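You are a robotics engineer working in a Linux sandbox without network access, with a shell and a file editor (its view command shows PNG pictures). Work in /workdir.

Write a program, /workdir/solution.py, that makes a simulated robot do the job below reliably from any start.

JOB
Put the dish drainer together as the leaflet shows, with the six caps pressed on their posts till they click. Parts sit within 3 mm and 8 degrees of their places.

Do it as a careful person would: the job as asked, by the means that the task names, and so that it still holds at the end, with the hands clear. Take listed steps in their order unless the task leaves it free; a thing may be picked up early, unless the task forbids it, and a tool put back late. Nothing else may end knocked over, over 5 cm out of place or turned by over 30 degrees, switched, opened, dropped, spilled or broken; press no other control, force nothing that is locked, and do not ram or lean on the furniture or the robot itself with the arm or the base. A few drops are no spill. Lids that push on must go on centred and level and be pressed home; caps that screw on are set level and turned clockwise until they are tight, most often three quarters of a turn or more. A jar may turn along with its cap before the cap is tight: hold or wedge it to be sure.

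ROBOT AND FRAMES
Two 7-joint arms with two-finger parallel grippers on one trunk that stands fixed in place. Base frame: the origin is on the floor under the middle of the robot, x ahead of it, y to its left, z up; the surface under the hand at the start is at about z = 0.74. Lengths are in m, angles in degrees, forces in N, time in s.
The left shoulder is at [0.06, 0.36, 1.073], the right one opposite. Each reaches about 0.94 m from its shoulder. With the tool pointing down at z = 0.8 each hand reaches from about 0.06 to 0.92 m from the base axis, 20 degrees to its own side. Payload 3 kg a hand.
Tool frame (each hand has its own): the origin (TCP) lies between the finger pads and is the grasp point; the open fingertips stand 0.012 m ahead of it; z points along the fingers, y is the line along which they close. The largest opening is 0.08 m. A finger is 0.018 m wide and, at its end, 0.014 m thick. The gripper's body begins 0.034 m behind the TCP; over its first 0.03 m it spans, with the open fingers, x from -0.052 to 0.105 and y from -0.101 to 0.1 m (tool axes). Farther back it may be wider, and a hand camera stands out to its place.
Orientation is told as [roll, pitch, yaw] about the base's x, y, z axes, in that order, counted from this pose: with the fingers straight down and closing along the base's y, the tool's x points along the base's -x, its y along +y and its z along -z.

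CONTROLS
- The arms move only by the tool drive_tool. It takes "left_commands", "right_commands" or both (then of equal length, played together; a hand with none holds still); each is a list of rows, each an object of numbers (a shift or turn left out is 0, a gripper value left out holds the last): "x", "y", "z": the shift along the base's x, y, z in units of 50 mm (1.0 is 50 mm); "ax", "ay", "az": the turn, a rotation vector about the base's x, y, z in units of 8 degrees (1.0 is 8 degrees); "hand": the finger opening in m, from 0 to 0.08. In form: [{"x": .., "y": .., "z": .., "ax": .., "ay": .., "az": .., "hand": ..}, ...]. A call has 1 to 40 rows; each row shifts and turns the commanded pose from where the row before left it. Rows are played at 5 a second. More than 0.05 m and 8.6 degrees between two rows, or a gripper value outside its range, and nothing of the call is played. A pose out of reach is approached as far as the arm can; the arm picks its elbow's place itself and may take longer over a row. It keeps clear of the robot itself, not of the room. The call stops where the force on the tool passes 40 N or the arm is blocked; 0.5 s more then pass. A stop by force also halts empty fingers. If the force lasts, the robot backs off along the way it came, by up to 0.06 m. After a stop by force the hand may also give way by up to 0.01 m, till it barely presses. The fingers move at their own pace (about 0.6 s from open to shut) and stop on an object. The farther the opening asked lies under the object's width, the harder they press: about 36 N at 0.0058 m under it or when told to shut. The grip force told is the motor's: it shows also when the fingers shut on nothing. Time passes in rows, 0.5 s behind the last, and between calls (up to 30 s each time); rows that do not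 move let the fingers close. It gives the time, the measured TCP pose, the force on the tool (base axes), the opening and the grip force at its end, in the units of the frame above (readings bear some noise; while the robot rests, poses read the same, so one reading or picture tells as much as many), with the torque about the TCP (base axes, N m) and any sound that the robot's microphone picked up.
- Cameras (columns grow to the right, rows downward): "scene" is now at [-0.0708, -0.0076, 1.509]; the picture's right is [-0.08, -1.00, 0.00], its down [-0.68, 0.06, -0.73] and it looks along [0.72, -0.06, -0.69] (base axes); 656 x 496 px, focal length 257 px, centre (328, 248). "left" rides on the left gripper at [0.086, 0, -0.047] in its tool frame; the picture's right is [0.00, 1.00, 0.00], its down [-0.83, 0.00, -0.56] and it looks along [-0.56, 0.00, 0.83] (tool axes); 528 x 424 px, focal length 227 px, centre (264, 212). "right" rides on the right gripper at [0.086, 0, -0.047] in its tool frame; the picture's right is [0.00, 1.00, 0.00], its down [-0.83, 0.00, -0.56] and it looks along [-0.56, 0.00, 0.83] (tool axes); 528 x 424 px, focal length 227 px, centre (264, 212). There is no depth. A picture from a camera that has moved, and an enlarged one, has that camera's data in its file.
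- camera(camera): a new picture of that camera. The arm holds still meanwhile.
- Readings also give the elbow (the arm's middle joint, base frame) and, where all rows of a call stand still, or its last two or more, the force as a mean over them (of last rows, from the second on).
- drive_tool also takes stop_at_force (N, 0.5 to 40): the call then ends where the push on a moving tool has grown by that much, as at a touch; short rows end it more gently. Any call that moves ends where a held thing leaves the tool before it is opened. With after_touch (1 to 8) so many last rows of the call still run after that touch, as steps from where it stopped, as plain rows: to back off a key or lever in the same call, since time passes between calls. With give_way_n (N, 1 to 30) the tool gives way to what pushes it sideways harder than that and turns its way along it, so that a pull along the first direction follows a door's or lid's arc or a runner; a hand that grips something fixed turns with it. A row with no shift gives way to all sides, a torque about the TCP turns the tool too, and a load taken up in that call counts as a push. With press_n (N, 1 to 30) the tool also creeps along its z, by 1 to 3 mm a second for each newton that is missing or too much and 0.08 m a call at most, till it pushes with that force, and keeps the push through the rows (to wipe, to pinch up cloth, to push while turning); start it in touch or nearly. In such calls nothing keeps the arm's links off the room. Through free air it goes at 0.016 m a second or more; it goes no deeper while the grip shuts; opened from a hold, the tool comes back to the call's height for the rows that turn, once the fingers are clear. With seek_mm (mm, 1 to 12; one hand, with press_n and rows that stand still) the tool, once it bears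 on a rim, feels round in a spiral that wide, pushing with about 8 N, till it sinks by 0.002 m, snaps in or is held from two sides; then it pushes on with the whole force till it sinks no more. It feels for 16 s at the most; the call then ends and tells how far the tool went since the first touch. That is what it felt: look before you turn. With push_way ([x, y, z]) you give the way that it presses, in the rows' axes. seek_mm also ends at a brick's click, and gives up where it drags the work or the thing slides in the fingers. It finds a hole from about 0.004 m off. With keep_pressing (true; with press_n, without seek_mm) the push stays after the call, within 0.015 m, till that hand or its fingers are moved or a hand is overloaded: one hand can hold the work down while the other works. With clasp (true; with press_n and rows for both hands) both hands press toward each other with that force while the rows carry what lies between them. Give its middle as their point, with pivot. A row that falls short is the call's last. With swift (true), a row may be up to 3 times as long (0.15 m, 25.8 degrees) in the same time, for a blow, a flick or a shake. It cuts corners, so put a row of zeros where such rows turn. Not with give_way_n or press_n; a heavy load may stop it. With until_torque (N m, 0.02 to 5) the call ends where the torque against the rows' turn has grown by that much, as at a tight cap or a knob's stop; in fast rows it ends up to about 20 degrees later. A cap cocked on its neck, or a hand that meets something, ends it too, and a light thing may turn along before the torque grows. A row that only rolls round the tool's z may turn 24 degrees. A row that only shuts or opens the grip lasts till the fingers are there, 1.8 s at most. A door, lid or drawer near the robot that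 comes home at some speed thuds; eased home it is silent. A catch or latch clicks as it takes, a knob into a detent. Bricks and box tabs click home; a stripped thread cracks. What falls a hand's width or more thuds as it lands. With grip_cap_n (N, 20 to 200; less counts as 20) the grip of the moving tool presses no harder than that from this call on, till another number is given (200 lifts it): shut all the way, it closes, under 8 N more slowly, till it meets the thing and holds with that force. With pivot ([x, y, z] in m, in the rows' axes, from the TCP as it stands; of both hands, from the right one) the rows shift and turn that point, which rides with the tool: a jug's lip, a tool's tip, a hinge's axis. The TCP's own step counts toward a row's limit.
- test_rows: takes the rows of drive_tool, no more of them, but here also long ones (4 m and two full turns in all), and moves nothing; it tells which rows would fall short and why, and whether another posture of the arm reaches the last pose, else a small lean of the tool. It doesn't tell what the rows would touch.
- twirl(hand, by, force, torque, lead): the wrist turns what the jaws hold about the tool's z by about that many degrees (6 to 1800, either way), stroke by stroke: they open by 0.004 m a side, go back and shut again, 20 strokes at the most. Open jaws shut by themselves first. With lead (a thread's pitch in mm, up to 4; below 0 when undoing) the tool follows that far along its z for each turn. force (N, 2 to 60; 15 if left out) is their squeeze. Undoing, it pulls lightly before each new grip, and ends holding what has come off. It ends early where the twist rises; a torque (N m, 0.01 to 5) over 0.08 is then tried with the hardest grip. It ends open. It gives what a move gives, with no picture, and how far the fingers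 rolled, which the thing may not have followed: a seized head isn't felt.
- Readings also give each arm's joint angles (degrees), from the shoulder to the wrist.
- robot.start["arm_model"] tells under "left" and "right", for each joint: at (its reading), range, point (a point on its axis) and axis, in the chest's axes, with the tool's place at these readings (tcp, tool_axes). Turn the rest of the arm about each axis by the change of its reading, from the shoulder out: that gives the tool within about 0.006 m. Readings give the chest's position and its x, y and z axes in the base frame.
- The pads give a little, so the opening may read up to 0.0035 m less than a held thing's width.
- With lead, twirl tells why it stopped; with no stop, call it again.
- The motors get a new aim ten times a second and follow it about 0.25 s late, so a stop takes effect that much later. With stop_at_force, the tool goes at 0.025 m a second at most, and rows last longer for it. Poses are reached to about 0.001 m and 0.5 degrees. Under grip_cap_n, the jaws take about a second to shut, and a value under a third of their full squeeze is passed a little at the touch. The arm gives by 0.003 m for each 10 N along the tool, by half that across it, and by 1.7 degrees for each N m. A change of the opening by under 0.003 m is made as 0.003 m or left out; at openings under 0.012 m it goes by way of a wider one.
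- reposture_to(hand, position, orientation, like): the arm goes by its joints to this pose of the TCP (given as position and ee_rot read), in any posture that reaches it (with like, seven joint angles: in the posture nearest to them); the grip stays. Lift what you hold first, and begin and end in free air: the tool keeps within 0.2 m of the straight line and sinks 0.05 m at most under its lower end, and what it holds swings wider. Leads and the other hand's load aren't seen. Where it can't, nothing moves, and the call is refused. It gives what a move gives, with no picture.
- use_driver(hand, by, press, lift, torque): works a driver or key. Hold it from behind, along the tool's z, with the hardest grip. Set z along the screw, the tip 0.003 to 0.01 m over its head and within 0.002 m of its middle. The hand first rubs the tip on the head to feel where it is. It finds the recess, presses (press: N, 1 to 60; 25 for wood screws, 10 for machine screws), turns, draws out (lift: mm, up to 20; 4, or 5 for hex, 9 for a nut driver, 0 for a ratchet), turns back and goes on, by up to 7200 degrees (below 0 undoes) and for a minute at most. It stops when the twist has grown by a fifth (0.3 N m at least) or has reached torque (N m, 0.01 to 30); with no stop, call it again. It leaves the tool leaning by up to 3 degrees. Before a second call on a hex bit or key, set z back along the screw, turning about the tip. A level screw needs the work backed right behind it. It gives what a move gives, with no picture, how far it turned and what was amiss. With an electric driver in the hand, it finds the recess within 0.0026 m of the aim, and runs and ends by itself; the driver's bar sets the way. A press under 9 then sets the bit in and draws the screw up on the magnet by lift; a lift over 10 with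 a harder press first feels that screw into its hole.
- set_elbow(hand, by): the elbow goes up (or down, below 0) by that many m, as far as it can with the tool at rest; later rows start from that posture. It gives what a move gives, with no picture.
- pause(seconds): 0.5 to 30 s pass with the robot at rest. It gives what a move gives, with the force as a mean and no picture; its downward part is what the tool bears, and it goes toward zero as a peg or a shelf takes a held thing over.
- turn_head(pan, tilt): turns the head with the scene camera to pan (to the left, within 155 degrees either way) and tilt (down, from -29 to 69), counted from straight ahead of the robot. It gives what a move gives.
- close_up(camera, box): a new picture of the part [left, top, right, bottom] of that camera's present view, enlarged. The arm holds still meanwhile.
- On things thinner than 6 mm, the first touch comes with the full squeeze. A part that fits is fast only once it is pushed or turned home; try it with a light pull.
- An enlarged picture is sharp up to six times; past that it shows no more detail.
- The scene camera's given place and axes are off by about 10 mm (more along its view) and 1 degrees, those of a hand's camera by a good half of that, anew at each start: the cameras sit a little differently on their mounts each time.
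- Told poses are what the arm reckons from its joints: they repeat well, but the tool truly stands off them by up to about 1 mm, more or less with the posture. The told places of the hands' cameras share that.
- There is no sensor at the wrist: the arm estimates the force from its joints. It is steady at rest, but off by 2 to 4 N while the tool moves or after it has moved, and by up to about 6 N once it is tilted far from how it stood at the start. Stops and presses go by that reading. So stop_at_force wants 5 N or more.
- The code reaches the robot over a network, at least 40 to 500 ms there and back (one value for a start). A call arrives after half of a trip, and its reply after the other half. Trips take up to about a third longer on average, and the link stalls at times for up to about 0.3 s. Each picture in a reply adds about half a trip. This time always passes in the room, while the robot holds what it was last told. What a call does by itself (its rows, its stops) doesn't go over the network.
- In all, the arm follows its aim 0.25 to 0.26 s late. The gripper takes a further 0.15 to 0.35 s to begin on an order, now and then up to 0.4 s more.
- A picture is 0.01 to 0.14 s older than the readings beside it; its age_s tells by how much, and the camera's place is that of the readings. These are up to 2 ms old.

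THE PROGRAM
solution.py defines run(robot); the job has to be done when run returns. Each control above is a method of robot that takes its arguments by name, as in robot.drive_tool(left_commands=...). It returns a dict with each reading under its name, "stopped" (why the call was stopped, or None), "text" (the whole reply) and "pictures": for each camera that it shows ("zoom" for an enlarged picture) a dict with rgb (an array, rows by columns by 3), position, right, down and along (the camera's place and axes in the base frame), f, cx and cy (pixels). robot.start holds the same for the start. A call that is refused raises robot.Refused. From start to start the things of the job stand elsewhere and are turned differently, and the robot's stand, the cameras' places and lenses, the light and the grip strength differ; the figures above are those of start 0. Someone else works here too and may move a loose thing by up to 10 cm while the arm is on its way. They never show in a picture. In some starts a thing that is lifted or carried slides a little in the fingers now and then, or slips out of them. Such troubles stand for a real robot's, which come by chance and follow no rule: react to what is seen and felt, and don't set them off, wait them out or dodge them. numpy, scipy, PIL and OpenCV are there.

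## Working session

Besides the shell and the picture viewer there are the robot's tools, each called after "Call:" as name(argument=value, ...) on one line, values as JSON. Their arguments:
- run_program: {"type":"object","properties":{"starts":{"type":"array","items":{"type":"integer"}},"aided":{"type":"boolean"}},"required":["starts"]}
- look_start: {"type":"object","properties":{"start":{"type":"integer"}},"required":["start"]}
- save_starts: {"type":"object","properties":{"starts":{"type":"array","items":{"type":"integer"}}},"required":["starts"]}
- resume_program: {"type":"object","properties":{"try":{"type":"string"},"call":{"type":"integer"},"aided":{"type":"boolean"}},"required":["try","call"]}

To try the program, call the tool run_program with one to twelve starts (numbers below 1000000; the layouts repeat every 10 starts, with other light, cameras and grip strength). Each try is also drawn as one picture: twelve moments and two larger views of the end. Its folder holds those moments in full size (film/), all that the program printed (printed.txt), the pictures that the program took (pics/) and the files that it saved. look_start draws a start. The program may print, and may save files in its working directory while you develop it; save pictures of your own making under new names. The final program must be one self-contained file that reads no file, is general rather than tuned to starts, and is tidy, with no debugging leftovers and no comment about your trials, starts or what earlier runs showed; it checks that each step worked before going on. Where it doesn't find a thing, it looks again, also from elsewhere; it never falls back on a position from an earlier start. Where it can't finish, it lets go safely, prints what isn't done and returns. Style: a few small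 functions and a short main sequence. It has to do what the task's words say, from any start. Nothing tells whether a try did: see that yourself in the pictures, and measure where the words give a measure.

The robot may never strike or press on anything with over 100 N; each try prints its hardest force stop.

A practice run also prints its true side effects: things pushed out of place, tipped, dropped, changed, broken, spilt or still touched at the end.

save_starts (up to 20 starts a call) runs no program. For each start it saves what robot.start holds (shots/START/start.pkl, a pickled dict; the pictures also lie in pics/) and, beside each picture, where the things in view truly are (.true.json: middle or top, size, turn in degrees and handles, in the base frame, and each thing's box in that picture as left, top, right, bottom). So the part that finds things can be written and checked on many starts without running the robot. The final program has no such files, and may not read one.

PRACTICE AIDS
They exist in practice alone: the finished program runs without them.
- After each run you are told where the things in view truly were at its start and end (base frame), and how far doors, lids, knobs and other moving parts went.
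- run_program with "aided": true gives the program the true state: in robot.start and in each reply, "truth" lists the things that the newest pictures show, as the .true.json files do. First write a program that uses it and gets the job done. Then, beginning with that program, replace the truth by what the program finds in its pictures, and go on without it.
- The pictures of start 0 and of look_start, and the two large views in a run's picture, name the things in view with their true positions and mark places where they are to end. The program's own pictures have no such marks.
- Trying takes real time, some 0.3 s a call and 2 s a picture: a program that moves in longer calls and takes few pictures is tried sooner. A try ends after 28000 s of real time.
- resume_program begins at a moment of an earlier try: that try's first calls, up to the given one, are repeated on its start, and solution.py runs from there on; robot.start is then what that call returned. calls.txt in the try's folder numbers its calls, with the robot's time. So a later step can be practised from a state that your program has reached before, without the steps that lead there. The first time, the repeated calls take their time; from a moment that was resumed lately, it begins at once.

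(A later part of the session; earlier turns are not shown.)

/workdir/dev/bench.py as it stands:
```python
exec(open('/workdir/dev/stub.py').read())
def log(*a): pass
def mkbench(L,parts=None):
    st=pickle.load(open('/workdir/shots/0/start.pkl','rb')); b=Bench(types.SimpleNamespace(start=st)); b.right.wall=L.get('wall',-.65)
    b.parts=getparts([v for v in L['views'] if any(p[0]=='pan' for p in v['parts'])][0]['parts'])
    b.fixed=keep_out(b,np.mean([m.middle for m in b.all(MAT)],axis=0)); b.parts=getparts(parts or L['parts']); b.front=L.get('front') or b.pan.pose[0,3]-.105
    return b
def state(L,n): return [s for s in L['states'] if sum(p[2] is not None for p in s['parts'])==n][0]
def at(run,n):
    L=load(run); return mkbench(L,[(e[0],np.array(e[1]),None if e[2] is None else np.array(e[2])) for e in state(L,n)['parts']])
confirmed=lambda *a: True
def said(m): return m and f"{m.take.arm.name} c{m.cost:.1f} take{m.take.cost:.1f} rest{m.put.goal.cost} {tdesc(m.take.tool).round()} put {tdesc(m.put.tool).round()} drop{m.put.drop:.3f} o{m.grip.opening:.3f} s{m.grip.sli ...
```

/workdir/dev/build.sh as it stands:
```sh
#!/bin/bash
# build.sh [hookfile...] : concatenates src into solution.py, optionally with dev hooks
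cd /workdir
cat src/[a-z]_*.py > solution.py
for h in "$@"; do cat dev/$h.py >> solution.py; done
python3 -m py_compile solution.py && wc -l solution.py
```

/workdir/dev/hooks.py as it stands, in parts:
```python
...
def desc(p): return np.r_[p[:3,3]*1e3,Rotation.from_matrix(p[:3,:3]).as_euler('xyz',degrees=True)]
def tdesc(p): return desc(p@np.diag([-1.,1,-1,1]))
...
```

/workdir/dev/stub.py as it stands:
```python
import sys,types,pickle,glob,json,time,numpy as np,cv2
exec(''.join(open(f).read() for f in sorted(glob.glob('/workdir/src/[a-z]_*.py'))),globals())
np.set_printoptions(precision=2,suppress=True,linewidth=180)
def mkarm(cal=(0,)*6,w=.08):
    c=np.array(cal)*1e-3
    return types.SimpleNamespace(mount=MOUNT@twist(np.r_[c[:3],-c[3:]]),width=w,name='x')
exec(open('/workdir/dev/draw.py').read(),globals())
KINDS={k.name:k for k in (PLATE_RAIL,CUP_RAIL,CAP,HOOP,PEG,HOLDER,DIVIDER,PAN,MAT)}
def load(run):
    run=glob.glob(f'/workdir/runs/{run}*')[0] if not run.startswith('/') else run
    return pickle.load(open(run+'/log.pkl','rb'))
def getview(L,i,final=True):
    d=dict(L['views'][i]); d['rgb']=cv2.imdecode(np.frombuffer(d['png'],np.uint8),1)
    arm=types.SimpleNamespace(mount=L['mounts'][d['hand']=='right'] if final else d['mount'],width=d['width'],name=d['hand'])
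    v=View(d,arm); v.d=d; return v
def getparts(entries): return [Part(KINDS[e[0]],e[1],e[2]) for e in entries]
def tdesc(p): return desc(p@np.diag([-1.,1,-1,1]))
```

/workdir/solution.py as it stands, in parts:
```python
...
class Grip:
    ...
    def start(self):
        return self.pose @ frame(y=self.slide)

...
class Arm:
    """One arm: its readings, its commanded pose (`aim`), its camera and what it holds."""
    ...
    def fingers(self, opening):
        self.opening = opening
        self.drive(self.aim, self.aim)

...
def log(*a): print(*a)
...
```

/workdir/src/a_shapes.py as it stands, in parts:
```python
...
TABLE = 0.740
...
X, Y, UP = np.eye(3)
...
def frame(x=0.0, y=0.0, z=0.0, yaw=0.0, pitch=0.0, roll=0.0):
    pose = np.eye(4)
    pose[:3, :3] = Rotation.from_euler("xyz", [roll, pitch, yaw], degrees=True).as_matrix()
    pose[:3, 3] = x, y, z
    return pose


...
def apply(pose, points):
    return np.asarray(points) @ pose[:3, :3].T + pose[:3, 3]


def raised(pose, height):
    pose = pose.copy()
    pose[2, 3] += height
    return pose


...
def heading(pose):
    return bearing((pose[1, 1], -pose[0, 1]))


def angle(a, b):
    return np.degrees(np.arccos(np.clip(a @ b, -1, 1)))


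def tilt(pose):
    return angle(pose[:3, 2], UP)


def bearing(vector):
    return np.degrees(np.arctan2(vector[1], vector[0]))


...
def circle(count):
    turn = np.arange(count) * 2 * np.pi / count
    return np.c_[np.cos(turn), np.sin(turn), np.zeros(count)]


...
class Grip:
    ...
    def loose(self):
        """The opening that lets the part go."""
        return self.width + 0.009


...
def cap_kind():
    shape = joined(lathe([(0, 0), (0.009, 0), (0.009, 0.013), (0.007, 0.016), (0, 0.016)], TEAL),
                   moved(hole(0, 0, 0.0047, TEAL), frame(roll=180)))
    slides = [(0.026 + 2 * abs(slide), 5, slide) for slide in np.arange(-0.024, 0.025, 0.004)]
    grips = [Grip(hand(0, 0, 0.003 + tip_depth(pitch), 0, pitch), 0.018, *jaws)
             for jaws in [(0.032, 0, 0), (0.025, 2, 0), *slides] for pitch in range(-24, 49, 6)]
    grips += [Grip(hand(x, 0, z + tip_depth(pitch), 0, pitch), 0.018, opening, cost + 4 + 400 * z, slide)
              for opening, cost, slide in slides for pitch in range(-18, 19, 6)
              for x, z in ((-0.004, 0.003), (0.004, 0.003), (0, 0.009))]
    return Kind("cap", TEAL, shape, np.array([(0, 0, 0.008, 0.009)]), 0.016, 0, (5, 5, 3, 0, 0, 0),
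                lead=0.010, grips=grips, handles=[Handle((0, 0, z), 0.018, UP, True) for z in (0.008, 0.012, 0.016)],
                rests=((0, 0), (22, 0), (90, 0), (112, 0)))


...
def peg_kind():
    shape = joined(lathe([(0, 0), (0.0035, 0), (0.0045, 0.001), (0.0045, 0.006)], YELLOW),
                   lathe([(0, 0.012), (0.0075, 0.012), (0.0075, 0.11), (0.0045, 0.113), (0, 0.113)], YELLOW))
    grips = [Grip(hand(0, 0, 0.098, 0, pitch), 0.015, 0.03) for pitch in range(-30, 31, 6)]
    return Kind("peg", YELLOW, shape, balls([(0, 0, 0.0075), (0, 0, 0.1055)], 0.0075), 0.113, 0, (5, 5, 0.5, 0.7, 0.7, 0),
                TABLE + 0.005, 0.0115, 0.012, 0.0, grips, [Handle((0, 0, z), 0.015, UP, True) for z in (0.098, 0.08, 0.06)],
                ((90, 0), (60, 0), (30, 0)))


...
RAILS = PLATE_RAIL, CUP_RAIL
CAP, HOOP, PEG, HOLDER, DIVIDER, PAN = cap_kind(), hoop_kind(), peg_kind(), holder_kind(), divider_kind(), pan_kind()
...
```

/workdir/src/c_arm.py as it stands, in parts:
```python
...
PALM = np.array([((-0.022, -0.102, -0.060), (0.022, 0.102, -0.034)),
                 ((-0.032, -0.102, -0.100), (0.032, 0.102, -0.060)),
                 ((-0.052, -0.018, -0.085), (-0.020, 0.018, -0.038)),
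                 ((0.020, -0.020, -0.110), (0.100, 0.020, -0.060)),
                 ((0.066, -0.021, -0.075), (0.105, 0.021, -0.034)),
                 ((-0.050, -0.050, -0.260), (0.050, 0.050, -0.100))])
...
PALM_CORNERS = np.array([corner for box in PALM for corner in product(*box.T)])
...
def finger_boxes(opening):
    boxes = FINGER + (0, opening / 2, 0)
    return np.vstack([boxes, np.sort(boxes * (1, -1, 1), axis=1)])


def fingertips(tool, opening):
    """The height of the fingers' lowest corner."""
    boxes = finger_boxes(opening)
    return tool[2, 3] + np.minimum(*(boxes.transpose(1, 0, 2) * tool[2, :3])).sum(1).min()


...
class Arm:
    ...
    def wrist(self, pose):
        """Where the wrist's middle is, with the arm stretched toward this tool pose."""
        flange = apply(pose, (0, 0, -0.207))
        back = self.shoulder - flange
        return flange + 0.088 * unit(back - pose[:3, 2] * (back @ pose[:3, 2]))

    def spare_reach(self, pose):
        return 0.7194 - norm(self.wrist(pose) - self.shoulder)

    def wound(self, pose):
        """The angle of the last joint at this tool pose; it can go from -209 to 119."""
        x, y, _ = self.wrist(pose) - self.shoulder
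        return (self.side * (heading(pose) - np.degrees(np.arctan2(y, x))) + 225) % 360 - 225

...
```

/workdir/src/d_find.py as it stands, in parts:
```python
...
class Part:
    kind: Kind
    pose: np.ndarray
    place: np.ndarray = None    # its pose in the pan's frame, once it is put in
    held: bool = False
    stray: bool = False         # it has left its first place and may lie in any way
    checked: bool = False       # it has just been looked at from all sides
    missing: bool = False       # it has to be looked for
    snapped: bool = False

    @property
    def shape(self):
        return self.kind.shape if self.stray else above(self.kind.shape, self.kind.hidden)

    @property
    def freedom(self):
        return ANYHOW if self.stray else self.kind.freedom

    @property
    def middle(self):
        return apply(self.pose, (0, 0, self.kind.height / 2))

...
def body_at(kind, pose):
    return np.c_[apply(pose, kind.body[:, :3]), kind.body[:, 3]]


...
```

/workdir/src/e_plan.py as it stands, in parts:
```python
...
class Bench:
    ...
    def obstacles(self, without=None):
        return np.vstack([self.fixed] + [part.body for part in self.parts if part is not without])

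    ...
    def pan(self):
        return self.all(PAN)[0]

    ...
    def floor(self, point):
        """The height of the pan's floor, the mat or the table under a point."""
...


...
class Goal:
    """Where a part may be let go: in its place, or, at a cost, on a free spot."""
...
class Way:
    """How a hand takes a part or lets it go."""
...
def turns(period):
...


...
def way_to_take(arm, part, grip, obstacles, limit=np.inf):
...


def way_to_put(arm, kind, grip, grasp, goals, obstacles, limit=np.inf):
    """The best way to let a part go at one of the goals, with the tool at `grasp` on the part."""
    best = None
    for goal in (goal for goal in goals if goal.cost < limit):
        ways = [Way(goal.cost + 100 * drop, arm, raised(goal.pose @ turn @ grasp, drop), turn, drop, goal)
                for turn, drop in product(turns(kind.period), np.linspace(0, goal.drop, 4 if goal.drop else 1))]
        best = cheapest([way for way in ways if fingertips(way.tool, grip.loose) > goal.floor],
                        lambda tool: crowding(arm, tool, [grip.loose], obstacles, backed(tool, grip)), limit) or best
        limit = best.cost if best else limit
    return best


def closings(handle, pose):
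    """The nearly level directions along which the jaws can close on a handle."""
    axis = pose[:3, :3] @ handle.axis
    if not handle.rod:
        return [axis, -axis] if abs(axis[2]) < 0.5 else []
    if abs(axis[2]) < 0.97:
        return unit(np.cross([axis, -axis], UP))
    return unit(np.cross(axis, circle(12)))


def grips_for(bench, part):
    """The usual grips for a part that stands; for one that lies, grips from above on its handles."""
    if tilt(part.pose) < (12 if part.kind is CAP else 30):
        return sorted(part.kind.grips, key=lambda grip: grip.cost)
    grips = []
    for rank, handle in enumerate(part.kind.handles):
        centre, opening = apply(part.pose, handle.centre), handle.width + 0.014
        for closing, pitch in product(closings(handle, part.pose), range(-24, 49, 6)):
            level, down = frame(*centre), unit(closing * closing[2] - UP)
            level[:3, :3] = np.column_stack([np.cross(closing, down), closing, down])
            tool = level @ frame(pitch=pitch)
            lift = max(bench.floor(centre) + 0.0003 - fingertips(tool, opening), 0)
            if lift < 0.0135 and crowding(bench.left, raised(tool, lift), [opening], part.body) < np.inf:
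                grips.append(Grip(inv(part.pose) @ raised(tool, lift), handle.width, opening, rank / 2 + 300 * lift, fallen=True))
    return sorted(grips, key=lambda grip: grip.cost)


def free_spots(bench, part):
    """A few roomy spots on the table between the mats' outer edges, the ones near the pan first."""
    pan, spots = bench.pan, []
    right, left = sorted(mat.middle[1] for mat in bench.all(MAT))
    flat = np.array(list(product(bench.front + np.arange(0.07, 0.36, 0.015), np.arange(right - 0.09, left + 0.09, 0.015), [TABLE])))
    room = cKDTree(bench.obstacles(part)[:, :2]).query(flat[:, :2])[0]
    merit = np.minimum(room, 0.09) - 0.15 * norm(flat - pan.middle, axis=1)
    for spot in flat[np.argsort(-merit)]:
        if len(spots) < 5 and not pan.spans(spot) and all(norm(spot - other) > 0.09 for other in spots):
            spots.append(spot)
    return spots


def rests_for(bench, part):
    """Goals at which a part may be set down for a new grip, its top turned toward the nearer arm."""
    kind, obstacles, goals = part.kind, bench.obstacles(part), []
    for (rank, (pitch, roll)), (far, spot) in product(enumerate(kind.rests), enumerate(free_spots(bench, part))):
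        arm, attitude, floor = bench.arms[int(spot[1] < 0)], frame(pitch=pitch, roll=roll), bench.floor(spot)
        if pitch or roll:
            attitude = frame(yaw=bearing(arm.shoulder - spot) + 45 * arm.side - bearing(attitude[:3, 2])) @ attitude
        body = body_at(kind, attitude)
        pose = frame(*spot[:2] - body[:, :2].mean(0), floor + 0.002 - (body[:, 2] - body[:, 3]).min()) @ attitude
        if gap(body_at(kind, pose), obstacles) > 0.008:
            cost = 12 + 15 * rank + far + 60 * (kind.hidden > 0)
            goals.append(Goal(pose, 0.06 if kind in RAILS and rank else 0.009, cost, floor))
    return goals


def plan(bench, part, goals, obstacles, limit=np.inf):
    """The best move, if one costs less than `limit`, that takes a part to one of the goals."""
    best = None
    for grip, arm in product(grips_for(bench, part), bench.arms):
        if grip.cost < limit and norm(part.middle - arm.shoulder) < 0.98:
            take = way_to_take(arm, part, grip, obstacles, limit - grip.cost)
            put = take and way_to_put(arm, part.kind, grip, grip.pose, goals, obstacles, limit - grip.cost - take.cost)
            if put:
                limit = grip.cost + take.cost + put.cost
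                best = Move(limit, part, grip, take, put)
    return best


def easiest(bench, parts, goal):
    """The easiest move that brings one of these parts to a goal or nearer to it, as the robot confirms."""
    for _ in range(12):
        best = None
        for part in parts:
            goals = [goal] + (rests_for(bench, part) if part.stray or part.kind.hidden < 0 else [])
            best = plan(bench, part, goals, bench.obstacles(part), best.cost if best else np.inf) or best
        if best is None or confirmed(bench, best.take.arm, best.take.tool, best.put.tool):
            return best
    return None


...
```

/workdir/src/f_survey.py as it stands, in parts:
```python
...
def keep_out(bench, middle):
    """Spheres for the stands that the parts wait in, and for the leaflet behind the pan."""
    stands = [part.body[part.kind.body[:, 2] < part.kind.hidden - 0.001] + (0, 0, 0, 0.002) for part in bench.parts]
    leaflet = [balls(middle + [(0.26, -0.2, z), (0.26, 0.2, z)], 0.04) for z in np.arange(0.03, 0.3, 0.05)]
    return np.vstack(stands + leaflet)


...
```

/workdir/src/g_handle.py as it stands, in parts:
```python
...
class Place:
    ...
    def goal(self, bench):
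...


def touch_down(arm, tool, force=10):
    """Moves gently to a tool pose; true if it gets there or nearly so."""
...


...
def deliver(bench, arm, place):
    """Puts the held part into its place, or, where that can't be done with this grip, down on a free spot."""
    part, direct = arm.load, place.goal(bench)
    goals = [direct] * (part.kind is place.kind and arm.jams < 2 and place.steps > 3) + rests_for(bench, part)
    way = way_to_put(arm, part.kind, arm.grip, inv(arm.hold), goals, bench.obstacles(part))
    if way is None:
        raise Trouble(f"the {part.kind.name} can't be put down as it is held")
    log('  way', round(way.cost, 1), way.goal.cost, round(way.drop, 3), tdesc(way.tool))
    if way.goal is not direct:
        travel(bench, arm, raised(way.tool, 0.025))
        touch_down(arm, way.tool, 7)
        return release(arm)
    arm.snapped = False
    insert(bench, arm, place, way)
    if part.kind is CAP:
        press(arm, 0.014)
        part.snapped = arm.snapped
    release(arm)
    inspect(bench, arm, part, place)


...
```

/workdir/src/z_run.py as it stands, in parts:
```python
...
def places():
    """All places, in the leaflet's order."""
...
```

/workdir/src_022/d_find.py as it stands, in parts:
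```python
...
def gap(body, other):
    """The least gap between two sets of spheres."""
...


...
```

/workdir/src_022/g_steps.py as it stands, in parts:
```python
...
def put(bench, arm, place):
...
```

```bash
cd /workdir; cat > dev/t19.py <<'E'
# t19.py RUN n count: random fallen parts -> chain of plans
exec(open('/workdir/dev/bench.py').read())
rng=np.random.default_rng(1)
run=sys.argv[1]
for n in map(int,sys.argv[2].split(',')):
  for k in range(int(sys.argv[3])):
    b=at(run,n); pl=places()[n]; kind=pl.kind; part=sorted(b.loose(kind),key=lambda p:p.middle[0])[0]; part.stray=True; home=part.middle
    att={CAP:[(90,0),(180,0)],HOOP:[(0,90)],PEG:[(90,0)],HOLDER:[(90,0),(0,90),(180,0)],DIVIDER:[(90,0)]}.get(kind,[(90,0),(0,0)])
    def lay(A,xy):
        body=body_at(kind,A); return frame(*(xy-body[:,:2].mean(0)),b.floor(np.r_[xy,0])-(body[:,2]-body[:,3]).min())@A
    for _ in range(200):
        p,r=att[k%len(att)]; xy=(home+(b.pan.middle-home)*rng.uniform(0,.4))[:2]+rng.normal(0,.03,2)
        part.pose=lay(frame(yaw=rng.uniform(0,360),pitch=p,roll=r),xy)
        if gap(part.body,b.obstacles(part))>-0.002: break
    print(kind.name,desc(part.pose).round())
    for step in range(4):
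        t=time.time(); m=easiest(b,[part],pl.goal(b)); print('    ',said(m),round(time.time()-t),flush=True)
        if not m or m.put.goal.cost==0: break
        G=m.put.goal.pose; tl=tilt(G); yaw=bearing(G[:3,2]); xy=apply(G,(0,0,kind.height/2))[:2]
        up=tl<45 and kind.hidden<0
        part.pose=lay(frame(yaw=heading(G)) if up else frame(yaw=yaw+90,roll=90) if kind is HOOP else frame(yaw=yaw,pitch=90),xy)
E
(python3 dev/t19.py 022_start30 5,11,14 4 > /tmp/a.txt 2>&1 &  python3 dev/t19.py 022_start30 1,16,18,19 3 > /tmp/b.txt 2>&1; wait); cat /tmp/a.txt /tmp/b.txt
```

```text
<sys>:0: UserWarning: Gimbal lock detected. Setting third angle to zero since it is not possible to uniquely determine all angles.
cap [ 660. -278.  754.   18.   90.    0.]
     right c25.3 take14.2 rest0.0 [ 675. -283.  760.    0.  -24.  162.] put [572.  86. 804.  -0.  66. 120.] drop0.000 o0.032 s0.000 3
cap [ 656. -330.  762.  180.    0.  -33.]
     None 4
cap [ 659. -283.  754.  166.   90.    0.]
     right c49.6 take0.8 rest43 [ 648. -286.  757.    0.    0.   14.] put [ 848. -149.  761.   15.   -0.  -30.] drop0.006 o0.032 s0.000 2
     right c22.1 take9.0 rest0.0 [ 845. -147.  756.    0.   42.  150.] put [570.  76. 804.   0. -48.  45.] drop0.000 o0.032 s0.000 3
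cap [ 637. -326.  762.  180.    0.  -17.]
     None 5
hoop [ 668. -234.  748.   90.    0.   -7.]
     right c81.3 take0.7 rest76 [ 699. -301.  757.    0.    0.   83.] put [ 683. -347.  759.    0.    0.  -42.] drop0.000 o0.021 s0.000 1
     right c79.8 take0.6 rest76 [ 741. -293.  757.    0.    0.  -42.] put [ 735. -289.  759.    0.    0.  -42.] drop0.000 o0.021 s0.000 1
     right c79.8 take0.6 rest76 [ 741. -293.  757.    0.    0.  -42.] put [ 735. -289.  759.    0.    0.  -42.] drop0.000 o0.021 s0.000 1
     right c79.8 take0.6 rest76 [ 741. -293.  757.    0.    0.  -42.] put [ 735. -289.  759.    0.    0.  -42.] drop0.000 o0.021 s0.000 1
hoop [ 558. -308.  748.   90.    0.  100.]
     right c79.9 take0.0 rest76 [ 627. -335.  757.    0.    0.   10.] put [ 735. -289.  759.    0.    0.  138.] drop0.000 o0.021 s0.000 1
     right c79.8 take0.6 rest76 [ 741. -293.  757.    0.    0.  -42.] put [ 735. -289.  759.    0.    0.  -42.] drop0.000 o0.021 s0.000 1
     right c79.8 take0.6 rest76 [ 741. -293.  757.    0.    0.  -42.] put [ 735. -289.  759.    0.    0.  -42.] drop0.000 o0.021 s0.000 1
     right c79.8 take0.6 rest76 [ 741. -293.  757.    0.    0.  -42.] put [ 735. -289.  759.    0.    0.  -42.] drop0.000 o0.021 s0.000 1
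hoop [ 718. -251.  748.   90.    0.   14.]
     right c80.1 take0.9 rest76 [ 695. -321.  757.    0.    0.  104.] put [ 735. -289.  759.    0.    0.  -42.] drop0.000 o0.021 s0.000 1
     right c79.8 take0.6 rest76 [ 741. -293.  757.    0.    0.  -42.] put [ 735. -289.  759.    0.    0.  -42.] drop0.000 o0.021 s0.000 1
     right c79.8 take0.6 rest76 [ 741. -293.  757.    0.    0.  -42.] put [ 735. -289.  759.    0.    0.  -42.] drop0.000 o0.021 s0.000 1
     right c79.8 take0.6 rest76 [ 741. -293.  757.    0.    0.  -42.] put [ 735. -289.  759.    0.    0.  -42.] drop0.000 o0.021 s0.000 1
hoop [ 664. -387.  748.   90.    0. -129.]
     right c79.8 take0.5 rest76 [ 640. -317.  757.    0.    0.  -39.] put [ 735. -289.  759.    0.    0.  -42.] drop0.000 o0.021 s0.000 1
     right c79.8 take0.6 rest76 [ 741. -293.  757.    0.    0.  -42.] put [ 735. -289.  759.    0.    0.  -42.] drop0.000 o0.021 s0.000 1
     right c79.8 take0.6 rest76 [ 741. -293.  757.    0.    0.  -42.] put [ 735. -289.  759.    0.    0.  -42.] drop0.000 o0.021 s0.000 1
     right c79.8 take0.6 rest76 [ 741. -293.  757.    0.    0.  -42.] put [ 735. -289.  759.    0.    0.  -42.] drop0.000 o0.021 s0.000 1
hoop [ 830. -293.  748.   90.    0.  -58.]
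     right c17.9 take7.9 rest0.0 [ 755. -294.  760.    0.  -24.   32.] put [ 725. -111.  839.    0.   66.  -90.] drop0.000 o0.021 s0.000 0
hoop [ 786. -296.  748.   90.    0.   69.]
     right c98.4 take1.0 rest91 [ 830. -355.  757.    0.    0.  -21.] put [ 740. -295.  788.   -0.  -30.  138.] drop0.000 o0.021 s0.000 0
     right c14.7 take5.0 rest0.0 [ 688. -354.  760.    0.   42.  138.] put [ 647. -112.  839.   -0.  -48.   90.] drop0.000 o0.021 s0.000 1
hoop [ 837. -268.  748.   90.    0.  -52.]
     right c21.9 take8.0 rest0.0 [ 833. -320.  760.    0.  -24.   38.] put [ 647. -111.  815.    0.   66.  -90.] drop0.004 o0.021 s0.000 0
hoop [ 751. -363.  748.   90.    0.   99.]
     right c80.6 take0.0 rest73 [ 808. -315.  757.    0.    0.    9.] put [ 824. -176.  755.    0.    0.  150.] drop0.000 o0.021 s0.000 0
     right c15.2 take4.6 rest0.0 [ 830. -180.  756.    0.   36.  150.] put [ 647. -112.  843.   -0.  -54.   90.] drop0.004 o0.021 s0.000 0
<sys>:0: UserWarning: Gimbal lock detected. Setting third angle to zero since it is not possible to uniquely determine all angles.
plate rail [638. 284. 756. -33.  90.   0.]
     None 0
plate rail [628. 257. 745.   0.   0. -19.]
     left c1.4 take0.9 rest0.0 [ 636.  281.  760.    0.    0. -109.] put [645.   3. 787.   0.   0. -90.] drop0.000 o0.036 s0.000 0
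plate rail [ 651.  255.  756. -180.   90.    0.]
     None 0
peg [712. 262. 752.  59.  90.   0.]
     None 0
peg [ 771.  214.  752. -132.   90.    0.]
     left c16.9 take8.1 rest0.0 [706. 287. 760.   0. -24. -48.] put [ 567.  -25.  873.    0.   66. -165.] drop0.000 o0.029 s0.000 0
peg [726. 225. 752. -25.  90.   0.]
     None 0
holder [818. 348. 789.  70.  90.   0.]
     left c42.1 take5.4 rest30 [822. 337. 822.   0.  24. -70.] put [ 708.  250.  798.    0.  -41. -147.] drop0.009 o0.068 s0.000 0
     left c5.5 take0.3 rest0.0 [636. 205. 824.   0.   0. -57.] put [ 634. -181.  839.    0.    0.  -90.] drop0.012 o0.016 s0.000 1
holder [852. 337. 772.  90.   0. -91.]
     None 0
holder [ 852.  293.  830. -180.    0. -116.]
     left c83.5 take4.2 rest75 [ 866.  322.  818.    0.   36. -116.] put [ 704.  248.  787.   -0.  -32. -147.] drop0.003 o0.068 s0.000 0
     left c24.4 take4.2 rest15 [ 644.  210.  822.    0.   36. -147.] put [637. 225. 820.  -0. -54.   0.] drop0.000 o0.068 s0.000 1
     left c5.9 take0.7 rest0.0 [626. 224. 824.   0.   0. -90.] put [ 634. -181.  839.    0.    0.  -90.] drop0.012 o0.016 s0.000 0
divider [812. 206. 747.  60.  90.   0.]
     None 0
divider [ 794.  116.  747. -129.   90.    0.]
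     left c83.5 take4.8 rest75 [744. 178. 757.   0.   0. -51.] put [644. 208. 759.   0.   0.  33.] drop0.000 o0.060 s0.000 0
     left c43.5 take21.8 rest0.0 [ 642.  207.  760.   -0.   30. -147.] put [ 663. -181.  876.    0.  -60.    0.] drop0.045 o0.060 s0.000 0
divider [827. 166. 747. -90.  90.   0.]
     None 0
```

```bash
cd /workdir; cat >> dev/bench.py <<'E'
def why(arm,pose,opening,b,skip):
    out=[]
    for name,o in [(p.kind.name,p.body) for p in b.parts if p is not skip]+[('fixed',b.fixed)]:
        local=apply(inv(pose),o[:,:3]); boxes=np.vstack([PALM,finger_boxes(opening)])
        d=norm(np.maximum(np.maximum(boxes[:,0]-local[:,None],local[:,None]-boxes[:,1]),0),axis=2)-o[:,3:]
        out.append((round(d.min()*1e3,1),name,int(d.min(0).argmin())))
    w=arm.wrist(pose); _,r,low=apply(pose,PALM_CORNERS).min(0)
    out+= [(round((low-TABLE-.006)*1e3,1),'table',0),(round((r-arm.wall)*1e3,1),'wall',0),(round((w[1]-.08-arm.wall)*1e3,1),'wristwall',0)]
    o=min(out); return f"{o[0]} {o[1]}{o[2]} reach {arm.spare_reach(pose):.3f} w {arm.wound(pose):.0f}"
def lay(b,kind,A,xy):
    body=body_at(kind,A); return frame(*(xy-body[:,:2].mean(0)),b.floor(np.r_[xy,0])-(body[:,2]-body[:,3]).min())@A
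import warnings; warnings.simplefilter('ignore')
E
python3 - <<'E'
exec(open('/workdir/dev/bench.py').read())
for n,pose in ((5,frame(.656,-.330,.762,-33,0,180)),(1,frame(.638,.284,.756,33,90,0)),(19,frame(.812,.206,.747,-60,90,0)),(19,frame(.827,.166,.747,90,90,0))):
    b=at('022_start30',n); pl=places()[n]; part=sorted(b.loose(pl.kind),key=lambda p:p.middle[0])[0]; part.stray=True; part.pose=pose
    arm=b.right if n==5 else b.left
    G=grips_for(b,part); ob=b.obstacles(part); T=[(g,way_to_take(arm,part,g,ob)) for g in G]
    R=rests_for(b,part)
    print(pl.kind.name,len(G),sum(t is not None for g,t in T),[r.cost for r in R],[s[:2] for s in free_spots(b,part)])
    for g,t in T[:40:5]: print('   ',tdesc(part.pose@g.pose).round(),t and round(t.cost),why(arm,part.pose@g.pose,g.opening,b,part))
    if n==1:
        g=[g for g,t in T if t][0]
        for r in R[-3:]:
            for turn in turns(180): print('  put',tdesc(raised(r.pose@turn@g.pose,.06)).round(),why(arm,raised(r.pose@turn@g.pose,.06),g.loose,b,part))
E
```

```text
cap 396 84 [12, 13, 14, 15, 16, 27, 28, 29, 30, 31, 42, 43, 44, 45, 46, 57, 58, 59, 60, 61] [array([ 0.85, -0.06]), array([ 0.85, -0.15]), array([0.85, 0.03]), array([0.67, 0.24]), array([ 0.67, -0.32])]
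    [ 656. -330.  757.    0.    0.  180.] None -3.5 hoop1 reach 0.199 w -177
    [ 656. -330.  757.   -0.    0.  -30.] None -3.5 hoop0 reach 0.199 w 33
    [ 656. -330.  757.    0.    0.  120.] None -3.5 hoop3 reach 0.199 w -117
    [ 656. -330.  758.    0.    6. -150.] None -3.5 hoop0 reach 0.216 w -208
    [ 656. -330.  758.   -0.   -6.  -60.] 1 16.0 hoop1 reach 0.208 w 65
    [ 656. -330.  758.   -0.    6.   -0.] None -3.5 hoop0 reach 0.179 w 3
    [ 656. -330.  758.    0.   -6.   90.] 29 0.4 hoop3 reach 0.200 w -89
    [ 656. -330.  758.    0.    6.  150.] None -3.5 hoop0 reach 0.215 w -146
plate rail 86 42 [12, 27] [array([ 0.85, -0.06]), array([ 0.85, -0.15]), array([0.85, 0.03]), array([ 0.72, -0.33]), array([0.66, 0.21])]
    [671. 246. 757.   0.   0. -57.] 8 1.4 peg1 reach 0.175 w -46
    [671. 246. 758.  -0.   6. 123.] None 5.9 peg1 reach 0.188 w 132
    [671. 246. 759.   0.  18. -57.] 18 0.4 peg0 reach 0.130 w -42
    [671. 246. 760.  -0.  24. 123.] None 10.8 cup rail9 reach 0.217 w 129
    [657. 267. 758.   0.  -6. -57.] 1 23.3 cup rail7 reach 0.204 w -49
    [657. 267. 759.   0.  12. -57.] 5 4.7 peg1 reach 0.163 w -45
    [657. 267. 759.  -0.  18. 123.] None 24.2 cup rail9 reach 0.224 w 128
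    [644. 288. 757.   0.   0. -57.] 0 30.3 mat10 reach 0.207 w -50
  put [ 849. -111.  810.   90.    0.  -90.] -38.0 table0 reach -0.017 w -146
  put [852. -11. 810.  90.   0.  90.] -40.0 fixed5 reach -0.345 w 17
  put [872. -15. 813.  50.  -0.  66.] -40.0 fixed5 reach -0.279 w 90
  put [ 829. -106.  812.  130.    0. -114.] -139.7 table0 reach -0.040 w 98
divider 47 0 [72, 73, 74, 75, 76, 87, 88, 89, 90, 91, 102, 103, 104, 105, 106] [array([ 0.85, -0.06]), array([ 0.85, -0.15]), array([0.85, 0.03]), array([0.67, 0.23]), array([ 0.72, -0.33])]
    [852. 137. 753.   0.   0. -60.] None -0.2 mat6 reach -0.024 w -44
    [852. 137. 754.   0.   6. 120.] None -0.6 mat9 reach -0.010 w 135
    [852. 137. 755.   0. -18. -60.] None -7.6 fixed4 reach 0.013 w -47
    [852. 137. 756.   0.  24. 120.] None -1.7 mat9 reach 0.023 w 132
    [852. 137. 756.   0.  36. -60.] None -16.6 fixed5 reach -0.124 w -38
    [844. 150. 758.   0.   6. -60.] None -1.7 mat9 reach -0.028 w -44
    [844. 150. 759.   0. -12. 120.] None -1.7 mat6 reach -0.043 w -223
    [844. 150. 759.   0.  18. 120.] None -1.6 mat6 reach 0.024 w 132
divider 50 0 [72, 73, 74, 75, 76, 87, 88, 89, 90, 91, 102, 103, 104, 105, 106] [array([ 0.85, -0.06]), array([ 0.85, -0.15]), array([0.85, 0.03]), array([0.67, 0.23]), array([ 0.72, -0.33])]
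    [827. 246. 757.   0.   0.  90.] None -4.0 fixed9 reach 0.023 w 98
    [827. 246. 758.   0.   6. -90.] None -4.0 fixed6 reach 0.020 w -80
    [827. 231. 757.   0.   0.  90.] None -9.5 fixed6 reach 0.021 w 100
    [827. 246. 759.   0.  18. -90.] None -4.0 fixed6 reach 0.011 w -77
    [827. 246. 760.   0. -24.  90.] None -4.0 fixed9 reach 0.005 w 104
    [827. 246. 760.  -0.  30.  90.] None -4.0 fixed9 reach 0.028 w 91
    [827. 246. 760.   0.  36. -90.] None -4.0 fixed6 reach -0.008 w -73
    [827. 231. 759.   0. -18.  90.] None -9.5 fixed6 reach 0.008 w 104
```

```bash
cd /workdir; python3 - <<'E'
def sub(f,a,b):
    s=open(f).read(); assert s.count(a)==1,(f,a); open(f,'w').write(s.replace(a,b))
A='src/a_shapes.py'; P='src/e_plan.py'
sub(A,"rests=((0, 0), (22, 0), (90, 0), (112, 0)))","rests=((0, 0), (28, 0), (90, 0), (118, 0)))")
sub(P,"np.minimum(room, 0.09) - 0.15 * norm(flat - pan.middle, axis=1)","np.minimum(room, 0.09) - 0.1 * norm(flat - pan.middle, axis=1) - 0.3 * np.maximum(flat[:, 0] - bench.front - 0.2, 0)")
sub(P,"len(spots) < 5 and","len(spots) < 6 and")
sub(P,"""            goals = [goal] + (rests_for(bench, part) if part.stray or part.kind.hidden < 0 else [])
""","""            may_rest = part.rested < 4 and (part.stray or part.kind.hidden < 0)
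            goals = [goal] + (rests_for(bench, part) if may_rest else [])
""")
sub('src/d_find.py',"""    snapped: bool = False
""","""    snapped: bool = False
    rested: int = 0             # how often it has been set down for a new grip
""")
sub('src/g_handle.py',"""        touch_down(arm, way.tool, 7)
""","""        touch_down(arm, way.tool, 7)
        part.rested += 1
""")
E
(python3 dev/t19.py 022_start30 5,8,13 4 > /tmp/a.txt 2>&1 &  python3 dev/t19.py 022_start30 1,17 4 > /tmp/b.txt 2>&1; wait); cat /tmp/a.txt /tmp/b.txt | cut -c1-120
```

```text
cap [ 660. -278.  754.   18.   90.    0.]
     right c25.3 take14.2 rest0.0 [ 675. -283.  760.    0.  -24.  162.] put [572.  86. 804.  -0.  66. 120.] drop0.000 o0
cap [ 656. -330.  762.  180.    0.  -33.]
     None 6
cap [ 659. -283.  754.  166.   90.    0.]
     right c54.4 take0.8 rest44 [ 648. -286.  757.    0.    0.   14.] put [ 669. -313.  768.  -15.    0.  -41.] drop0.00
     right c23.5 take10.4 rest0.0 [ 666. -311.  760.    0.   42.  139.] put [570.  76. 804.   0. -48.  45.] drop0.000 o0
cap [ 637. -326.  762.  180.    0.  -17.]
     None 6
cap [ 862. -376.  754.  -94.   90.    0.]
     None 0
cap [ 804. -232.  758.  180.    0.  173.]
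     None 3
cap [ 880. -272.  754.  136.   90.    0.]
     None 0
cap [ 871. -248.  758.  180.    0. -166.]
     None 0
hoop [ 795. -291.  748.   90.    0.  -58.]
     right c76.4 take0.2 rest73 [ 721. -291.  757.    0.    0.   32.] put [ 735. -289.  759.    0.    0.  -42.] drop0.00
     right c14.7 take5.0 rest0.0 [ 688. -351.  760.    0.   42.  138.] put [647. -81. 839.  -0. -48.  90.] drop0.000 o0.
hoop [ 751. -293.  748.   90.    0.   69.]
     right c77.2 take0.3 rest73 [ 796. -352.  757.    0.    0.  -21.] put [ 735. -289.  759.    0.    0.  138.] drop0.00
     right c14.7 take5.0 rest0.0 [ 688. -351.  760.    0.   42.  138.] put [647. -81. 839.  -0. -48.  90.] drop0.000 o0.
hoop [ 802. -266.  748.   90.    0.  -52.]
     right c77.9 take0.3 rest73 [ 776. -335.  757.    0.    0.   38.] put [ 683. -347.  759.    0.    0.  -42.] drop0.00
     right c14.7 take5.0 rest0.0 [ 688. -351.  760.    0.   42.  138.] put [647. -81. 839.  -0. -48.  90.] drop0.000 o0.
hoop [ 850. -380.  748.   90.    0.  -70.]
     right c76.3 take0.1 rest73 [ 778. -365.  757.    0.    0.   20.] put [ 735. -289.  759.    0.    0.  -42.] drop0.00
     right c14.7 take5.0 rest0.0 [ 688. -351.  760.    0.   42.  138.] put [647. -81. 839.  -0. -48.  90.] drop0.000 o0.
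plate rail [638. 284. 756. -33.  90.   0.]
     None 0
plate rail [628. 257. 745.   0.   0. -19.]
     left c1.4 take0.9 rest0.0 [ 636.  281.  760.    0.    0. -109.] put [645.   3. 787.   0.   0. -90.] drop0.000 o0.03
plate rail [ 651.  255.  756. -180.   90.    0.]
     None 0
plate rail [667. 245. 745.   0.   0.  25.]
     left c1.0 take0.5 rest0.0 [657. 268. 760.   0.   0. -65.] put [645.   3. 787.   0.   0. -90.] drop0.000 o0.036 s0.0
peg [754. 324. 752.  91.  90.   0.]
     left c28.6 take20.3 rest0.0 [752. 244. 760.   0.  24. -91.] put [568.  48. 855.   0. -66. -45.] drop0.000 o0.029 s0
peg [708. 168. 752. -77.  90.   0.]
     left c11.1 take2.9 rest0.0 [726. 246. 760.   0.  24.  77.] put [568.  48. 855.   0. -66. -45.] drop0.000 o0.029 s0.
peg [802. 194. 752. 175.  90.   0.]
     left c29.3 take22.0 rest0.0 [ 705.  185.  760.    0.   30. -175.] put [568.  49. 873.   0. -60. -45.] drop0.000 o0.
peg [754. 263. 752.  27.  90.   0.]
     None 0
```

```bash
cd /workdir; python3 - <<'E'
exec(open('/workdir/dev/bench.py').read())
import collections
for n,pose in ((8,frame(.804,-.232,.758,173,0,180)),(17,frame(.754,.263,.752,-91+27-27,90,0)),(17,frame(.754,.263,.752,-27,90,0))):
    b=at('022_start30',n); pl=places()[n]; part=sorted(b.loose(pl.kind),key=lambda p:p.middle[0])[0]; part.stray=True; part.pose=pose
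    arm=b.right if n==8 else b.left
    G=grips_for(b,part); ob=b.obstacles(part); T=[(g,way_to_take(arm,part,g,ob)) for g in G]
    R=rests_for(b,part)
    P=lambda g:round(tdesc(part.pose@g.pose)[4])
    print(pl.kind.name,len(G),sorted(set(map(P,G))),sorted(set(P(g) for g,t in T if t)),[s[:2] for s in free_spots(b,part)])
    if n==8:
      for p in (-24,42):
        g=[g for g,t in T if t and P(g)==p][:1]
        for r in R[-6:-3] if g else []:
            tool=min((r.pose@turn@g[0].pose for turn in turns(0)),key=lambda t:angle(t[:3,2],-UP)); tool=raised(tool,.009)
            print('  put',p,tdesc(tool).round(),why(arm,tool,g[0].loose,b,part),fingertips(tool,.027)-r.floor)
    else:
      for g,t in T[:24:3]: print('   ',tdesc(part.pose@g.pose).round(),t and round(t.cost),why(arm,part.pose@g.pose,g.opening,b,part))
E
```

```text
cap 348 [-18, -12, -6, 0, 6, 12, 18, 24, 30, 36, 42] [-18, -12, -6, 0, 6, 12, 18, 24, 30, 36, 42] [array([0.67, 0.23]), array([0.67, 0.32]), array([ 0.72, -0.33]), array([ 0.84, -0.06]), array([ 0.84, -0.15]), array([0.84, 0.03])]
  put 42 [ 677.  231.  768.   -7.  -20. -142.] -7.5 peg1 reach -0.123 w -174 0.0055513096483842395
  put 42 [ 676.  321.  768.   -7.  -20. -133.] -7.5 peg1 reach -0.189 w -178 0.0055513096483842395
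  put 42 [ 721. -331.  768.   -7.  -20.  143.] -3.5 hoop0 reach 0.095 w -144 0.0055513096483842395
peg 72 [-24, -18, -12, -6, 0, 6, 12, 18, 24, 30, 36, 42, 48] [-24, -18, -12, -6, 0, 6, 12, 18, 24, 30, 36, 42] [array([0.67, 0.23]), array([0.67, 0.32]), array([ 0.72, -0.33]), array([ 0.84, -0.06]), array([0.84, 0.03]), array([ 0.84, -0.15])]
    [752. 165. 757.   0.   0.  89.] None -5.8 fixed9 reach 0.079 w 105
    [752. 165. 758.   0.   6.  89.] None -5.6 fixed9 reach 0.084 w 103
    [752. 165. 759.   0. -12.  89.] None -6.5 fixed9 reach 0.067 w 108
    [752. 165. 759.   0.  12. -91.] None -6.5 fixed6 reach 0.067 w -72
    [752. 165. 759.   0. -18.  89.] None -6.6 fixed9 reach 0.060 w 109
    [752. 165. 759.  -0.  18. -91.] None -6.6 fixed6 reach 0.060 w -71
    [753. 183. 758.   0.  -6. -91.] None -6.6 fixed6 reach 0.087 w -78
    [752. 165. 760.   0.  24.  89.] None -4.7 fixed9 reach 0.092 w 99
peg 72 [-24, -18, -12, -6, 0, 6, 12, 18, 24, 30, 36, 42, 48] [] [array([0.67, 0.23]), array([0.67, 0.32]), array([ 0.72, -0.33]), array([ 0.84, -0.06]), array([0.84, 0.03]), array([ 0.84, -0.15])]
    [841. 219. 757.   0.   0. 153.] None -4.0 fixed10 reach 0.005 w -197
    [841. 219. 758.   0.   6. 153.] None -3.0 holder0 reach 0.024 w -197
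    [841. 219. 759.   0. -12. 153.] None -4.0 fixed10 reach -0.036 w -196
    [841. 219. 759.   0.  12. -27.] None -4.0 fixed7 reach -0.036 w -16
    [841. 219. 759.   0. -18. 153.] None -4.0 fixed10 reach -0.057 w -195
    [841. 219. 759.  -0.  18. -27.] None -4.0 fixed7 reach -0.057 w -15
    [825. 227. 758.   0.  -6. -27.] None -3.0 holder0 reach 0.041 w -18
    [841. 219. 760.   0.  24. 153.] None -3.8 fixed9 reach 0.067 w -198
```

```bash
cd /workdir; python3 - <<'E'
def sub(f,a,b):
    s=open(f).read(); assert s.count(a)==1,(f,a); open(f,'w').write(s.replace(a,b))
A='src/a_shapes.py'; P='src/e_plan.py'
sub(A,"for z in (0.098, 0.08, 0.06)]","for z in (0.098, 0.08, 0.06, 0.04)]")
s=open(P).read(); i=s.index('def rests_for'); j=s.index('def plan(')
s=s[:i]+'''def rests_for(bench, part):
    """Goals at which a part may be set down for a new grip, best with its top toward the nearer arm."""
    kind, obstacles, goals = part.kind, bench.obstacles(part), []
    for (rank, (pitch, roll)), (far, spot) in product(enumerate(kind.rests), enumerate(free_spots(bench, part))):
        arm, attitude, floor = bench.arms[int(spot[1] < 0)], frame(pitch=pitch, roll=roll), bench.floor(spot)
        toward = bearing(arm.shoulder - spot) - bearing(attitude[:3, 2])
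        for yaw, cost in ((toward + 45 * arm.side, 12), (toward + 180, 24)) if pitch or roll else ((0, 12),):
            body = body_at(kind, frame(yaw=yaw) @ attitude)
            pose = frame(*spot[:2] - body[:, :2].mean(0), floor + 0.002 - (body[:, 2] - body[:, 3]).min(), yaw) @ attitude
            if gap(body_at(kind, pose), obstacles) > 0.008:
                drop = 0.06 if kind in RAILS and rank else 0.009
                goals.append(Goal(pose, drop, cost + 15 * rank + far + 60 * (kind.hidden > 0), floor))
    return sorted(goals, key=lambda goal: goal.cost)


'''+s[j:]
open(P,'w').write(s)
sub(P,"""        ways = [Way(goal.cost + 100 * drop, arm, raised(goal.pose @ turn @ grasp, drop), turn, drop, goal)
                for turn, drop in product(turns(kind.period), np.linspace(0, goal.drop, 4 if goal.drop else 1))]
""","""        level = [turn for turn in turns(kind.period) if abs(goal.pose[2] @ turn @ grasp[:, 1]) < 0.8 - 0.6 * (kind is CAP)
                 and goal.pose[2] @ turn @ grasp[:, 2] < -0.3]
        ways = [Way(goal.cost + 100 * drop, arm, raised(goal.pose @ turn @ grasp, drop), turn, drop, goal)
                for turn, drop in product(level, np.linspace(0, goal.drop, 4 if goal.drop else 1))]
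""".replace(" - 0.6 * (kind is CAP)",""))
sub(P,"product(closings(handle, part.pose), range(-24, 49, 6))","product(closings(handle, part.pose), (-24, -12, 0, 15, 30, 36, 42))")
sub(P,"np.cross(axis, circle(12))","np.cross(axis, circle(8))")
sub('src/f_survey.py',"""    stands = [part.body[part.kind.body[:, 2] < part.kind.hidden - 0.001] + (0, 0, 0, 0.002) for part in bench.parts]
""","""    feet = np.vstack([part.body[part.kind.body[:, 2] < part.kind.hidden - 0.001] for part in bench.parts])
""")
sub('src/f_survey.py',"return np.vstack(stands + leaflet)","return np.vstack([np.c_[feet[:, :3], np.minimum(feet[:, 3] + 0.002, 0.007)], *leaflet])")
E
(python3 dev/t19.py 022_start30 5,7 4 > /tmp/a.txt 2>&1 &  python3 dev/t19.py 022_start30 1,17 4 > /tmp/b.txt 2>&1; wait); cat /tmp/a.txt /tmp/b.txt | sed 's/ put.*s0.000//'
```

```text
cap [ 660. -278.  754.   18.   90.    0.]
     right c25.3 take14.2 rest0.0 [ 675. -283.  760.    0.  -24.  162.] 2
cap [ 656. -330.  762.  180.    0.  -33.]
     right c85.5 take1.6 rest69 [ 656. -330.  759.    0.  -12.  -45.] 2
     left c44.8 take0.1 rest42 [676. 238. 757.   0.   0. -11.] 0
     left c17.5 take5.0 rest0.0 [ 665.  235.  760.    0.   42. -146.] 3
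cap [ 659. -283.  754.  166.   90.    0.]
     right c54.4 take0.8 rest44 [ 648. -286.  757.    0.    0.   14.] 1
     right c23.5 take10.4 rest0.0 [ 666. -311.  760.    0.   42.  139.] 3
cap [ 637. -326.  762.  180.    0.  -17.]
     right c85.6 take1.6 rest69 [ 637. -326.  759.   -0.  -12.  -45.] 3
     left c44.8 take0.1 rest42 [676. 238. 757.   0.   0. -11.] 0
     left c17.5 take5.0 rest0.0 [ 665.  235.  760.    0.   42. -146.] 3
cap [ 722. -285.  754.  -94.   90.    0.]
     right c50.1 take2.0 rest43 [ 721. -277.  759.    0.   15.   94.] 1
     right c55.1 take7.3 rest43 [ 714. -328.  759.    0.  -12.  -42.] 3
     right c55.1 take7.3 rest43 [ 714. -328.  759.    0.  -12.  -42.] 2
     right c55.1 take7.3 rest43 [ 714. -328.  759.    0.  -12.  -42.] 2
cap [ 700. -165.  765.  180.    0.  173.]
     None 0
cap [ 645. -199.  757. -100.   90.    0.]
     None 0
cap [ 735. -188.  765.  180.    0.   44.]
     None 0
plate rail [638. 284. 756. -33.  90.   0.]
     None 0
plate rail [628. 257. 745.   0.   0. -19.]
     left c1.4 take0.9 rest0.0 [ 636.  281.  760.    0.    0. -109.] 0
plate rail [ 651.  255.  756. -180.   90.    0.]
     None 0
plate rail [667. 245. 745.   0.   0.  25.]
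     left c1.0 take0.5 rest0.0 [657. 268. 760.   0.   0. -65.] 0
peg [754. 324. 752.  91.  90.   0.]
     left c17.2 take9.4 rest0.0 [752. 244. 760.   0.  30. -91.] 0
peg [ 819.  237.  752. -178.   90.    0.]
     left c11.4 take4.1 rest0.0 [721. 241. 760.   0.  30. 178.] 0
peg [708. 168. 752. -77.  90.   0.]
     left c11.7 take3.4 rest0.0 [722. 226. 760.   0.  30.  77.] 0
peg [802. 194. 752. 175.  90.   0.]
     left c29.3 take22.0 rest0.0 [ 705.  185.  760.    0.   30. -175.] 0
```

```bash
cd /workdir; python3 - <<'E'
def sub(f,a,b):
    s=open(f).read(); assert s.count(a)==1,(f,a); open(f,'w').write(s.replace(a,b))
P='src/e_plan.py'
sub(P,"""    for spot in flat[np.argsort(-merit)]:
""","""    merit -= part.rested * (norm(flat - part.middle, axis=1) < 0.07)
    for spot in flat[np.argsort(-merit)]:
""")
E
cat > dev/slip.py <<'E'


# ---- dev only: emulated drops (the fingers open in mid carry)
_rng=[None]; _picks={}; _due=[False]; _SL={}
_pick=pick
def pick(bench,move):
    if _rng[0] is None:
        _rng[0]=r=np.random.default_rng(int(abs(sum(bench.left.robot.start['left_position']))*1e5)+_SEED)
        for k,(n,p) in _WHICH.items():
            if r.random()<p: _SL[k]=int(r.integers(n))
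        log('SLIPS',_SL)
    _pick(bench,move); k=move.part.kind.name; _picks[k]=_picks.get(k,-1)+1
    _due[0]=_SL.get(k)==_picks[k]
_drive=Arm.drive
def _dr(s,*poses,**o):
    if _due[0] and s.load and len(poses)>4:
        _due[0]=False; k=max(1,int(len(poses)*_rng[0].uniform(.1,.45)))
        _drive(s,*poses[:k]); s.opening=min(s.width+.014,.08); _drive(s,*poses[k:k+2],pace=.02); s.fingers(0.0)
        log('EMULATED DROP',s.load.kind.name,desc(s.pose@s.hold)); return False
    return _drive(s,*poses,**o)
Arm.drive=_dr
_SEED=0
_WHICH={'plate rail':(2,.3),'cup rail':(1,.2),'cap':(6,.8),'hoop':(6,1),'peg':(3,.9),'holder':(1,.4),'divider':(1,.5)}
E
dev/build.sh hooks slip; python3 -m pyflakes solution.py 2>&1 | head
```

```text
1872 solution.py
python3.13: No module named pyflakes
```

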